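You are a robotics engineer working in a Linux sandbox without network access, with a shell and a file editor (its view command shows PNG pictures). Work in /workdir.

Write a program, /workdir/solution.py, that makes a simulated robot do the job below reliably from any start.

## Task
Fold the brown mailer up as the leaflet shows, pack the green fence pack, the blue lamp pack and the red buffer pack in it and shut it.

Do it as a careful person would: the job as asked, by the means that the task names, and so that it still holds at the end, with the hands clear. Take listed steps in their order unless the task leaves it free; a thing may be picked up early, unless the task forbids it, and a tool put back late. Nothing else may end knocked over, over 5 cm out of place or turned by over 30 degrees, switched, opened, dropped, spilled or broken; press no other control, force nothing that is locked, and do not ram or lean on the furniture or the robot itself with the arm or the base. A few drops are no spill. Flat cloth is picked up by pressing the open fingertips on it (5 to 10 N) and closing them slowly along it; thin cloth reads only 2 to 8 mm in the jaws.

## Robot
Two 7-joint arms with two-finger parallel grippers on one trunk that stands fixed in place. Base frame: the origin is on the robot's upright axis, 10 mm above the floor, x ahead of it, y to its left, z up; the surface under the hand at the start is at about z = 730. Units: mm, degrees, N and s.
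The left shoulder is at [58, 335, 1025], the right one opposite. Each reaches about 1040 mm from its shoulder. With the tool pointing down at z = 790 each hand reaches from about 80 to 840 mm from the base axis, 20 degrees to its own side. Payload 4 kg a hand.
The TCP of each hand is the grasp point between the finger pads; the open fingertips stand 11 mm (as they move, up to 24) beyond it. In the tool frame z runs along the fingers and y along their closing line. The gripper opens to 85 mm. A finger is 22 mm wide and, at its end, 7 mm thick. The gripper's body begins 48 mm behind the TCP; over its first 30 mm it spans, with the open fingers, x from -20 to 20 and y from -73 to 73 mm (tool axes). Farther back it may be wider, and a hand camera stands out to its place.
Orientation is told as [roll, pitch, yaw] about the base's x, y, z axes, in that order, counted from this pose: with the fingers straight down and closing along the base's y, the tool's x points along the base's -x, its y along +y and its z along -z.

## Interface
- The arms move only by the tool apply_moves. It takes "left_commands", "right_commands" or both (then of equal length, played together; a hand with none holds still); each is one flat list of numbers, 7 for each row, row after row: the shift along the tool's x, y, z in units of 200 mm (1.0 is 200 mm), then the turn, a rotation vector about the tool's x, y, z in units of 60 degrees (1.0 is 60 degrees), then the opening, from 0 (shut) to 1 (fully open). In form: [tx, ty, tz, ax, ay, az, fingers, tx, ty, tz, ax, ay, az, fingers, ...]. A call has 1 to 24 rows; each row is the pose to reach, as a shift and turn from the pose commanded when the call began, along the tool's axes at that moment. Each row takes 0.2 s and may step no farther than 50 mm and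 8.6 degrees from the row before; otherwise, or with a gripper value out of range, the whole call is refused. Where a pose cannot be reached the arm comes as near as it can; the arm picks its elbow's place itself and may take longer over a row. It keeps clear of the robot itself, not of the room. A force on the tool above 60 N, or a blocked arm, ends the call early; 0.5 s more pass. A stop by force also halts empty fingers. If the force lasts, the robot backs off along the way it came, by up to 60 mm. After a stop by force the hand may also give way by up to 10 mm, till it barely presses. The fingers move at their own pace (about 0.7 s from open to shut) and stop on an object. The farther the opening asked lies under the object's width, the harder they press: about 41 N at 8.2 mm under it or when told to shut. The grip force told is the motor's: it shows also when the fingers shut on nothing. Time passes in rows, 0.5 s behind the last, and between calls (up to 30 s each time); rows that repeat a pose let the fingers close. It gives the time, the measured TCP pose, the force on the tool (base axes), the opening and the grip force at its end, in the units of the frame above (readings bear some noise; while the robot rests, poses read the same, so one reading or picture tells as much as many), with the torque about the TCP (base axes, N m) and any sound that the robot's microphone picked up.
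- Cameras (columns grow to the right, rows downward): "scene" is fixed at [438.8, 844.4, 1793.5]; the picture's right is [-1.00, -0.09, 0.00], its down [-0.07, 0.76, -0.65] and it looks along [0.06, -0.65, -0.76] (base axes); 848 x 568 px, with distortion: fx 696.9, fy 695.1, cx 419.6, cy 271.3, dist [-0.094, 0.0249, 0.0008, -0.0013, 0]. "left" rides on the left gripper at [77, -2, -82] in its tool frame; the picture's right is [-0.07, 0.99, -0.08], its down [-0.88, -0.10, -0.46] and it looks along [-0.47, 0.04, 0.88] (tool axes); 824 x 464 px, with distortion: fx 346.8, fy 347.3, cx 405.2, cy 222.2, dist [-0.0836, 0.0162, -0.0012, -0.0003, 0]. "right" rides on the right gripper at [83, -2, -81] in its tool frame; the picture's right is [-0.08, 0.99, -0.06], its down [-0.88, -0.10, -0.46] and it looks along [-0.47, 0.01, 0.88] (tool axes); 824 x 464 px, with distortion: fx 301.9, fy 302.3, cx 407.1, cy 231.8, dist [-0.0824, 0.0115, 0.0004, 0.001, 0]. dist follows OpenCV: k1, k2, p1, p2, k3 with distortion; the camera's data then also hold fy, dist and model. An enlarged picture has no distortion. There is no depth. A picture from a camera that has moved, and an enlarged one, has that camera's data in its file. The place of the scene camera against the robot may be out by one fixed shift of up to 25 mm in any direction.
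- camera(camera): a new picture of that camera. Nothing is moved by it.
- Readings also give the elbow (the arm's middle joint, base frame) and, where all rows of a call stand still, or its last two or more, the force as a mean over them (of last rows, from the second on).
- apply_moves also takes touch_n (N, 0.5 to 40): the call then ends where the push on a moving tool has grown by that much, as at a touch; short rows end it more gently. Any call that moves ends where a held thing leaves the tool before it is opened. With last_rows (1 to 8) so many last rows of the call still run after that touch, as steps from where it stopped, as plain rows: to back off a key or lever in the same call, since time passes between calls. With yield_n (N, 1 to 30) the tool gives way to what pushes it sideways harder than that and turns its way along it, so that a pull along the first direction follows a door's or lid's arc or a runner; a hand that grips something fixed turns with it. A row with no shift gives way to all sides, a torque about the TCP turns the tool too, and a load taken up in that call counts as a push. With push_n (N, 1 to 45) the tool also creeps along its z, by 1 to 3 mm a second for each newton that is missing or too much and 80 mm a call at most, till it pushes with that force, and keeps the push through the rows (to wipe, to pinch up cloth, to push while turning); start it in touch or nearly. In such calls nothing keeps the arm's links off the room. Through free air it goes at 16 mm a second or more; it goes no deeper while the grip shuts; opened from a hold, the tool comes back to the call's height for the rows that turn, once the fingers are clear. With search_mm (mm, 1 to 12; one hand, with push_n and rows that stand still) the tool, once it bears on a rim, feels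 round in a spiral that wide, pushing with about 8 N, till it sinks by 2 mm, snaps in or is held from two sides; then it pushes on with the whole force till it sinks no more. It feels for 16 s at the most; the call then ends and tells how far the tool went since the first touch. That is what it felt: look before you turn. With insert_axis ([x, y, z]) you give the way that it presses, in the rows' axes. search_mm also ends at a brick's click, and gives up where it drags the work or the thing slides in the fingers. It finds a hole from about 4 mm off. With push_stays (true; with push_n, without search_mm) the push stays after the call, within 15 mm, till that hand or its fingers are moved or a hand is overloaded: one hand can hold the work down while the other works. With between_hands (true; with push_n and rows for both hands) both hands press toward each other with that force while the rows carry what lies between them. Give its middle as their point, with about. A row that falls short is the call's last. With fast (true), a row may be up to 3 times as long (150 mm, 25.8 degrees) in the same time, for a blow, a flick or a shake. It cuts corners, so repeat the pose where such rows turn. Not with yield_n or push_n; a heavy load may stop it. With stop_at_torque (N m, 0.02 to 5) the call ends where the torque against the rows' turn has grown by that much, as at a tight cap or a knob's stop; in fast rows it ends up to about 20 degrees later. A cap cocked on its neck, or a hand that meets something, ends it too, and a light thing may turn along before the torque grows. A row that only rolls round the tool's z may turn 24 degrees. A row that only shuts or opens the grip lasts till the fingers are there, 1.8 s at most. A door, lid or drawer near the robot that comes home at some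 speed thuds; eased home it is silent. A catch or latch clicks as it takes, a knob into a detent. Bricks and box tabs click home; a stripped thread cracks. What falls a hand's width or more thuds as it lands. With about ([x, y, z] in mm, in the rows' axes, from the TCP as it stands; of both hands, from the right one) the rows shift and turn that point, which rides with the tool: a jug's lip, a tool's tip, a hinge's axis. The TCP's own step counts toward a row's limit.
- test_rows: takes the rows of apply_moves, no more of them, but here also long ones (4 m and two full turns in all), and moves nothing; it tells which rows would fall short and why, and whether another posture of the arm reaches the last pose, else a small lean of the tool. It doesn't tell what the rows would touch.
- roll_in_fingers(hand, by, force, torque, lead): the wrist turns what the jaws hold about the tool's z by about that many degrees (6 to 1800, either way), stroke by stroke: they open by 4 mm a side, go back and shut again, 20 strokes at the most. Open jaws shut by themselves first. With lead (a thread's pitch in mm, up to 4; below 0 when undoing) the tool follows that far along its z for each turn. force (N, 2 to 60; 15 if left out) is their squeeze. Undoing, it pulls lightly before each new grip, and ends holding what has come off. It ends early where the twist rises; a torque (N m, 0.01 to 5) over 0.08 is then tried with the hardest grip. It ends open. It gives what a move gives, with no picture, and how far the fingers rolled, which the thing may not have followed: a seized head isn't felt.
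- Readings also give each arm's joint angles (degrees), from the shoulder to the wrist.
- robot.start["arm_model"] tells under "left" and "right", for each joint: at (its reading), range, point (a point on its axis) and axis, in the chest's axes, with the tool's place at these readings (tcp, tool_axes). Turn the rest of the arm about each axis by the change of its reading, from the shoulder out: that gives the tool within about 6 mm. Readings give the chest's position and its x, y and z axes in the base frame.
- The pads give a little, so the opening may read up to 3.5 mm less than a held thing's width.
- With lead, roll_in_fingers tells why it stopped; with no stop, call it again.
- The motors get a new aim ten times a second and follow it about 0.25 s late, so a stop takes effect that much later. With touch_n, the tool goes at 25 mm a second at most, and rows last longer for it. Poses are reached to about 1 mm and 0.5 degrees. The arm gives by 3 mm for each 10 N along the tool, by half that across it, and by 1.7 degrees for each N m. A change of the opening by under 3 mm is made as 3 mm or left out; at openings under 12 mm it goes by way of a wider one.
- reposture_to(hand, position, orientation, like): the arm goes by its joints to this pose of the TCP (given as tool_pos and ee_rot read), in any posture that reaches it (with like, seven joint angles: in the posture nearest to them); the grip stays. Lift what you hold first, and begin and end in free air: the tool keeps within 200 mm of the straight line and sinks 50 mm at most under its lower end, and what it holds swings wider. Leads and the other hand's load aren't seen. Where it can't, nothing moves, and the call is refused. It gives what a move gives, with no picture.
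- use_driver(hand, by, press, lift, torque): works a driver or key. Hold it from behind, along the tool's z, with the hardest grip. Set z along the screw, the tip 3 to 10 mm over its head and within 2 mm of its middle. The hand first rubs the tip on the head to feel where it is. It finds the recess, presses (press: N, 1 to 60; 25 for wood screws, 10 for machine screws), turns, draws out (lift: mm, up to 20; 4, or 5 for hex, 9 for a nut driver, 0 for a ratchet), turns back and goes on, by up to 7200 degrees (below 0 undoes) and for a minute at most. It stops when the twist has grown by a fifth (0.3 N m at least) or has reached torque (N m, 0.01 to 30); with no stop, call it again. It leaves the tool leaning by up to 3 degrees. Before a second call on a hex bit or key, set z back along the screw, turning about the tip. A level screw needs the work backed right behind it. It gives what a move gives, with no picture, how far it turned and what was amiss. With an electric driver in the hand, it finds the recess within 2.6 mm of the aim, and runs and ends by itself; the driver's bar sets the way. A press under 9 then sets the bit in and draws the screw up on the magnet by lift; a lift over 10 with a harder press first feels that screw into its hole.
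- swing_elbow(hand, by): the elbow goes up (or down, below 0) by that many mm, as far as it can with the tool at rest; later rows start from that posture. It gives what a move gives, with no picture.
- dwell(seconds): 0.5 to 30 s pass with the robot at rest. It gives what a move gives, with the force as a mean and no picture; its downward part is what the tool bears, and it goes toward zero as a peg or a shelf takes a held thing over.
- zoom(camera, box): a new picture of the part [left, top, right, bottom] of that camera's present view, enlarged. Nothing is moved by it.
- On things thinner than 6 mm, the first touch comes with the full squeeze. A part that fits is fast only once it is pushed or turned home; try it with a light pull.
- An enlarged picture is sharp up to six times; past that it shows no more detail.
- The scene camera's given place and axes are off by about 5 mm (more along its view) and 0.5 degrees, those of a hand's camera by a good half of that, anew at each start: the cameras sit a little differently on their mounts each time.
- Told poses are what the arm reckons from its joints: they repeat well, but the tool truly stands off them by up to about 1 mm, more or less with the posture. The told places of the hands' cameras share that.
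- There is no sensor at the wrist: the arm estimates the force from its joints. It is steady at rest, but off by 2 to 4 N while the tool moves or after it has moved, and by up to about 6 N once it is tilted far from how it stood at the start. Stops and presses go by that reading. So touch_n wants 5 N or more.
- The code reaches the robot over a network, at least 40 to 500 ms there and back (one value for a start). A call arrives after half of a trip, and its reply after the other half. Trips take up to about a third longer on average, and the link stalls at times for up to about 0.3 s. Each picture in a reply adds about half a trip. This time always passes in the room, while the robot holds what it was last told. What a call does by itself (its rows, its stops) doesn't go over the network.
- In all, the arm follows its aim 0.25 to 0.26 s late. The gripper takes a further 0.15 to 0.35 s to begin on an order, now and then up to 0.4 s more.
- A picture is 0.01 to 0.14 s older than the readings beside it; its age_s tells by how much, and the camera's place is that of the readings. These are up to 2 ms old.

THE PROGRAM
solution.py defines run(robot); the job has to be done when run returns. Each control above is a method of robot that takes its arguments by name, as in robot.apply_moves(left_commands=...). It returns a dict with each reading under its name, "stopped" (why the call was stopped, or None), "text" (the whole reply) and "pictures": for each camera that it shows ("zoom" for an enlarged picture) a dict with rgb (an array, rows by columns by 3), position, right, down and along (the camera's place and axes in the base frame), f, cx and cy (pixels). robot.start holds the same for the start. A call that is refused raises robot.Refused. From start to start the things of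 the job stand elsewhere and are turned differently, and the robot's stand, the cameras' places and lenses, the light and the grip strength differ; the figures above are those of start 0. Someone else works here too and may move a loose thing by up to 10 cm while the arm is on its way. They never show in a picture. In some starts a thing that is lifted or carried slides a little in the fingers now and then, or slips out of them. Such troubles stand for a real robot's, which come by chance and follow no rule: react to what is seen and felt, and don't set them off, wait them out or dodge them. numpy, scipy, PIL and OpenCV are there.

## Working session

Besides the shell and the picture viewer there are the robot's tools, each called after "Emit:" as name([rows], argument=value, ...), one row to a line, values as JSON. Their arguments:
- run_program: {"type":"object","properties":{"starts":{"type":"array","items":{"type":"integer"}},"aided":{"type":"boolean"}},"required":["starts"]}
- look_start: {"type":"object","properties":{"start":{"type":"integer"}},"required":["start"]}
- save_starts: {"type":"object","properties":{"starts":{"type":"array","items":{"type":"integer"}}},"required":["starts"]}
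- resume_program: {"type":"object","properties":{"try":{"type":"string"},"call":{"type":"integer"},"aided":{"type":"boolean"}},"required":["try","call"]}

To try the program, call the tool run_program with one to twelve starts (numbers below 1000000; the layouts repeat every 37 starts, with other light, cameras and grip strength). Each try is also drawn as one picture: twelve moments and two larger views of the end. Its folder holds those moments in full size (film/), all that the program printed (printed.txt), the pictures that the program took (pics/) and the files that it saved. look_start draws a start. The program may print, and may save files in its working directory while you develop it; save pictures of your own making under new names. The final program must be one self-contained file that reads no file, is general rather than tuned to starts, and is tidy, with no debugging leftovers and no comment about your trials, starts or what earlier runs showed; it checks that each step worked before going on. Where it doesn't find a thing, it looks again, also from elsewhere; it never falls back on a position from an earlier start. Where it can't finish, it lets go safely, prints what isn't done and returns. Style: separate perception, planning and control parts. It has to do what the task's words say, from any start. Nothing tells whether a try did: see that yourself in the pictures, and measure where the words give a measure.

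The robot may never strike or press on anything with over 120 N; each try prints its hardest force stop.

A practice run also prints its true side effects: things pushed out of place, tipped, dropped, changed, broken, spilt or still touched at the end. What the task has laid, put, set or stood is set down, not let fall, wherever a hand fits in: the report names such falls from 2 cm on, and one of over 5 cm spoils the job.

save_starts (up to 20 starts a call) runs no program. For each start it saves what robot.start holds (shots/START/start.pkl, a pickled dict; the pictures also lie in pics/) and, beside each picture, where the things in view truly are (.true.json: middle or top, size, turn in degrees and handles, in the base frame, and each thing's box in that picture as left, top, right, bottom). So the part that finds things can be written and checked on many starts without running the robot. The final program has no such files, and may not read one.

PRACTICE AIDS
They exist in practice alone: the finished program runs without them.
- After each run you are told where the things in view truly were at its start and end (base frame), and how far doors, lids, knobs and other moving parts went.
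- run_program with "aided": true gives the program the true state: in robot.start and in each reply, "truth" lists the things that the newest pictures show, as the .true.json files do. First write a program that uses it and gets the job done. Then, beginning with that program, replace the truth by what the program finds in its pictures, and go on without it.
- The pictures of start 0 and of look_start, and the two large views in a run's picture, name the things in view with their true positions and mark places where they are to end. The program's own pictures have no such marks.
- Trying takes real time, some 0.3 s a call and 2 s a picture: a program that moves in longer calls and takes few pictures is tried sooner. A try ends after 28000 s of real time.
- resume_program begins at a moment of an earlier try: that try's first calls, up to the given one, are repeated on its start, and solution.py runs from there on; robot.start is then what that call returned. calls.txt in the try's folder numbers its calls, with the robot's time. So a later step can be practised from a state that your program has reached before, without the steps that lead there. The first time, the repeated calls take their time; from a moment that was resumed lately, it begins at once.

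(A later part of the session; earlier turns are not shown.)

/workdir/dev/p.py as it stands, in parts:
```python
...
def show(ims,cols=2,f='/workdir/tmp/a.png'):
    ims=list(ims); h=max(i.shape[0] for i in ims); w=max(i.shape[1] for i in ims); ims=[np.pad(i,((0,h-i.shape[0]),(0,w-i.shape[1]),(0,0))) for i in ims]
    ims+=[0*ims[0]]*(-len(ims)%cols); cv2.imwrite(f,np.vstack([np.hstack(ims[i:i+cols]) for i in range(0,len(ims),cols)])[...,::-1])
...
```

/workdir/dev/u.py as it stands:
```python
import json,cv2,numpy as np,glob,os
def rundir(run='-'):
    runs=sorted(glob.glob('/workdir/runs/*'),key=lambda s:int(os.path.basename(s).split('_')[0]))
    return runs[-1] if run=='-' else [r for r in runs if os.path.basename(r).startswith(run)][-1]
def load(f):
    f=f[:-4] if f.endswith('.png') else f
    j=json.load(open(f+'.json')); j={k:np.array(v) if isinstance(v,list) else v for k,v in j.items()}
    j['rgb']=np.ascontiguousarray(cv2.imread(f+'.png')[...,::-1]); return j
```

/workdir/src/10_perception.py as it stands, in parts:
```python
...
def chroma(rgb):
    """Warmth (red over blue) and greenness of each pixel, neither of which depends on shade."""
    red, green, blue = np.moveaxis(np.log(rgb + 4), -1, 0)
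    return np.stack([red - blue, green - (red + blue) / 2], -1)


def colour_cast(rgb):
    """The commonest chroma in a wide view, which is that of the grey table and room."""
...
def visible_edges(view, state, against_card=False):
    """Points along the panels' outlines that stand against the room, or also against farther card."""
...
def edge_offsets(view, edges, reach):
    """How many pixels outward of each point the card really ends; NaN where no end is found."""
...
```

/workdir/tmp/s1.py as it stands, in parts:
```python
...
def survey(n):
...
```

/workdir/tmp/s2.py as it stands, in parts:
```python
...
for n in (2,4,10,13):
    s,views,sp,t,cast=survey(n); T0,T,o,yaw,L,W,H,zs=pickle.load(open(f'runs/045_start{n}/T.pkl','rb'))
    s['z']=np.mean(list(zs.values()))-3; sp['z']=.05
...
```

View /workdir/tmp/a.png

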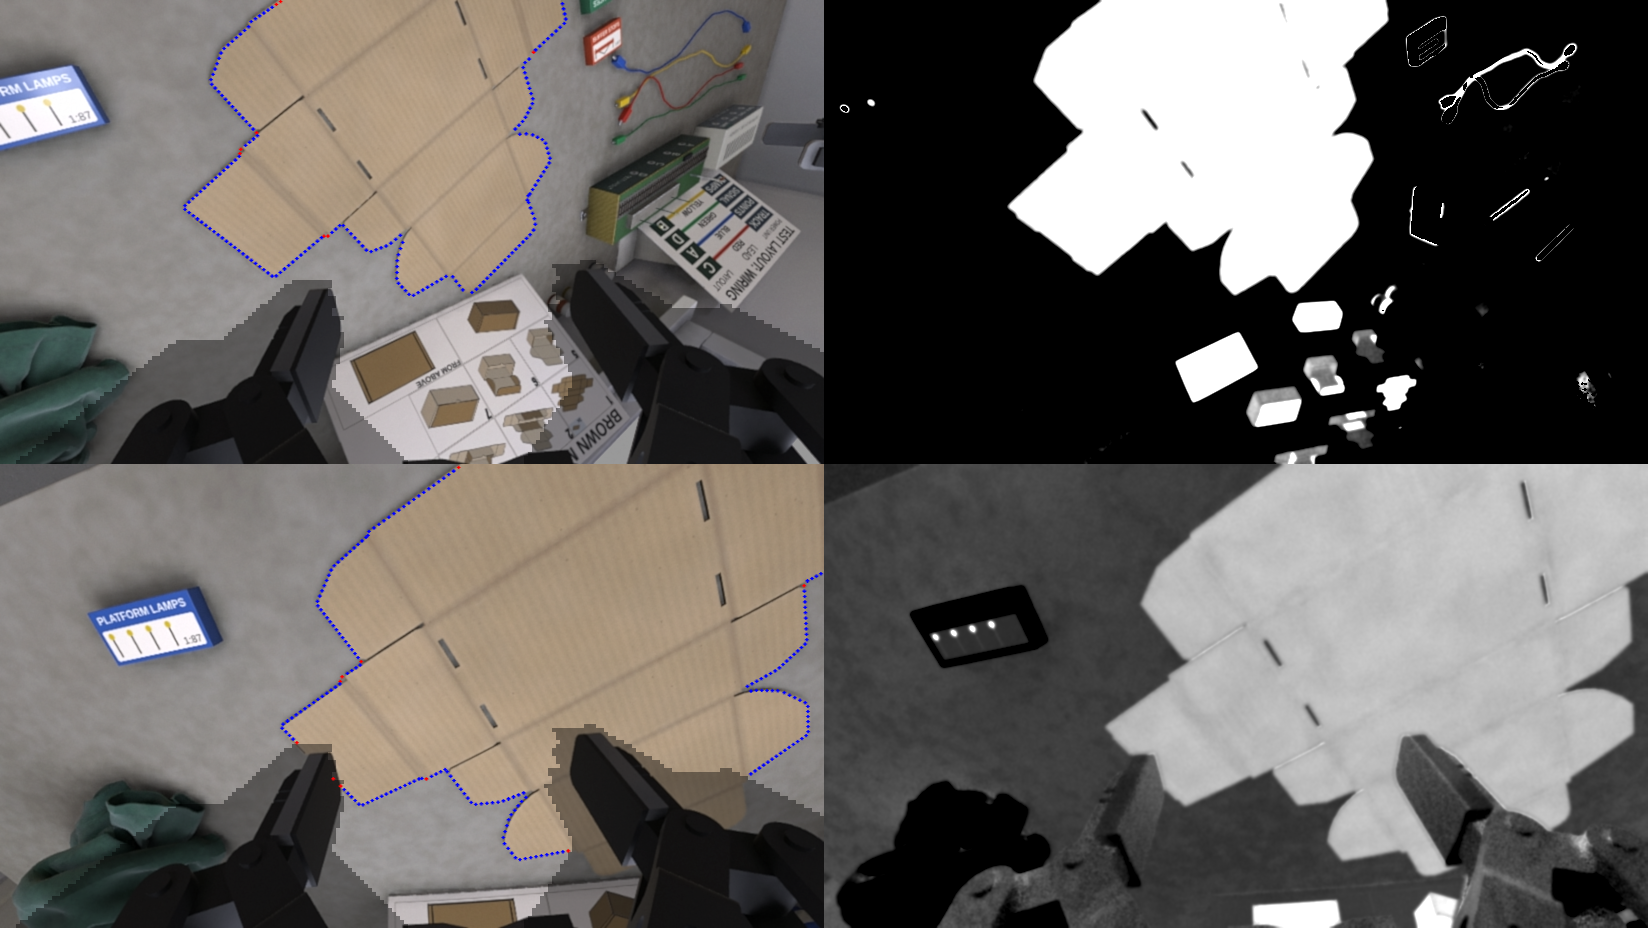

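```bash
cd /workdir; cat > tmp/ca.py <<'E'
import sys; sys.path.insert(0,'dev')
from p import *
def fringe(rgb):
    smooth=cv2.GaussianBlur(rgb.astype(np.float32),(0,0),1.5); out=[]
    l=np.log(smooth+4); rows,cols=l.shape[:2]; y,x=np.mgrid[:rows,:cols]; gy,gx=np.gradient(l[...,1]); q=gx*(x-cols/2)+gy*(y-rows/2)
    for c in (0,2):
        d=l[...,c]-l[...,1]; wide=cv2.GaussianBlur(np.abs(chroma(smooth)-colour_cast(rgb)).sum(2),(0,0),4); d=d-cv2.GaussianBlur(d,(0,0),8); qq=q-cv2.GaussianBlur(q,(0,0),8)
        m=(wide<.12)&(smooth[...,1]>40); out.append(100*(d*qq)[m].sum()/(qq*qq)[m].sum())
    return out
for n in (2,4,10,13):
  for h in ('left','right'):
    print(n,h,[np.round(fringe(load(f)['rgb']),2).tolist() for f in sorted(glob.glob(f'runs/045_start{n}/pics/*{h}.png'))[:5]],[np.round(colour_cast(load(f)['rgb']),2).tolist()[0] for f in sorted(glob.glob(f'runs/045_start{n}/pics/*{h}.png'))[:6]])
E
python3 tmp/ca.py
```

```text
2 left [[-0.03, -0.01], [-0.02, 0.0], [-0.02, 0.01], [-0.01, 0.01], [-0.0, 0.0]] [0.0, -0.01, 0.0, -0.01, 0.0, 0.0]
2 right [[-0.03, 0.02], [-0.0, -0.0], [-0.01, 0.01], [0.0, -0.0], [-0.03, 0.03]] [0.04, 0.04, 0.04, 0.04, 0.05, 0.04]
4 left [[0.01, -0.01], [-0.01, 0.0], [0.01, 0.01], [-0.0, 0.02], [-0.02, 0.04]] [0.03, 0.03, 0.03, 0.03, 0.03, 0.03]
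4 right [[-0.0, -0.0], [-0.0, 0.0], [-0.02, 0.0], [0.0, 0.01], [-0.04, 0.05]] [0.06, 0.05, 0.05, 0.06, 0.06, 0.05]
10 left [[-0.01, 0.01], [-0.0, 0.0], [-0.02, 0.02], [-0.01, 0.01], [0.0, 0.02]] [0.0, -0.01, 0.0, 0.0, 0.02, -0.01]
10 right [[-0.01, 0.01], [-0.0, 0.01], [-0.03, 0.01], [-0.0, 0.01], [-0.04, 0.02]] [-0.03, -0.03, -0.03, -0.03, -0.03, -0.03]
13 left [[-0.03, 0.02], [-0.01, 0.0], [-0.02, 0.02], [-0.01, 0.01], [-0.01, 0.03]] [-0.01, -0.01, -0.01, -0.01, -0.01, -0.01]
13 right [[-0.01, 0.0], [-0.01, 0.01], [-0.01, 0.01], [-0.0, 0.0], [-0.03, 0.02]] [-0.03, -0.04, -0.03, -0.04, -0.04, -0.04]
```

```bash
cd /workdir; python3 - <<'E'
import re
s=open('src/00_head.py').read()
s=re.sub(r"SH=dict\(.*\)","SH=dict(tuck=6.3,fh=-.5,t0=4.2,t1=4.9,tc=16.5,ear=4.3,wing=9,inner=2.3,e1=18.3,ef=.56,e2=4.6,e3=2.3,ow=1.4,i0=2.8,i1=5.8,w0=2.4,w1=.045,w2=.18,w3=.43,w4=.74,w5=5.6,thick=.3)",s)
open('src/00_head.py','w').write(s)
E
cat > tmp/s3.py <<'E'
import sys; sys.path.insert(0,'dev'); sys.path.insert(0,'tmp')
from p import *; from s1 import survey
for n in (4,10,13,2):
    s,views,sp,t,cast=survey(n); T0,T,o,yaw,L,W,H,zs=pickle.load(open(f'runs/045_start{n}/T.pkl','rb')); o[2]=np.mean(list(zs.values()))-3
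    print(n,'err',np.array([s[k] for k in ('x','y','z','yaw','L','W','H')])-[*o,yaw,L,W,H],[round(float(np.nanmedian(edge_offsets(v,visible_edges(v,s),3))),2) for v in views],[round(float(np.nanmedian(np.abs(edge_offsets(v,visible_edges(v,s),3)))),2) for v in views])
ims=[]
for v in (views[1],views[3]):
    I=v.rgb.astype(np.uint8).copy(); e=visible_edges(v,s); o=edge_offsets(v,e,3)
    for p,nn,d in zip(e.pixel,e.normal,o):
        if d==d: cv2.line(I,tuple(p.astype(int).tolist()),tuple((p+nn*d*15).astype(int).tolist()),(255,0,0),1)
    ims.append(I)
show(ims)
E
python3 tmp/s3.py
```

```text
4 err [ 1.2 -0.9 -0.5 -0.1 -0.3 -0.2  0.4] [-0.03, 0.09, 0.25, 0.1, -0.03, 0.18, 0.06, 0.09] [0.22, 0.26, 0.3, 0.27, 0.25, 0.32, 0.25, 0.31]
10 err [ 0.5  0.4  0.1 -0.1  0.4 -0.1 -0.1] [-0.04, -0.06, -0.14, 0.08, -0.02, 0.02, -0.02, -0.03] [0.19, 0.19, 0.34, 0.23, 0.26, 0.22, 0.29, 0.21]
13 err [ 0.5  0.  -0.  -0.  -0.2  0.  -0.1] [0.12, -0.06, 0.06, 0.02, 0.01, -0.01, 0.01, -0.05] [0.21, 0.13, 0.2, 0.13, 0.17, 0.1, 0.17, 0.15]
2 err [-0.9 -0.5 -0.7  0.1  0.1  0.7  0.4] [-0.04, -0.39, -0.09, 0.18, 0.13, -0.4, 0.1, 0.17] [0.18, 0.74, 0.35, 0.6, 0.24, 0.92, 0.28, 0.51]
```

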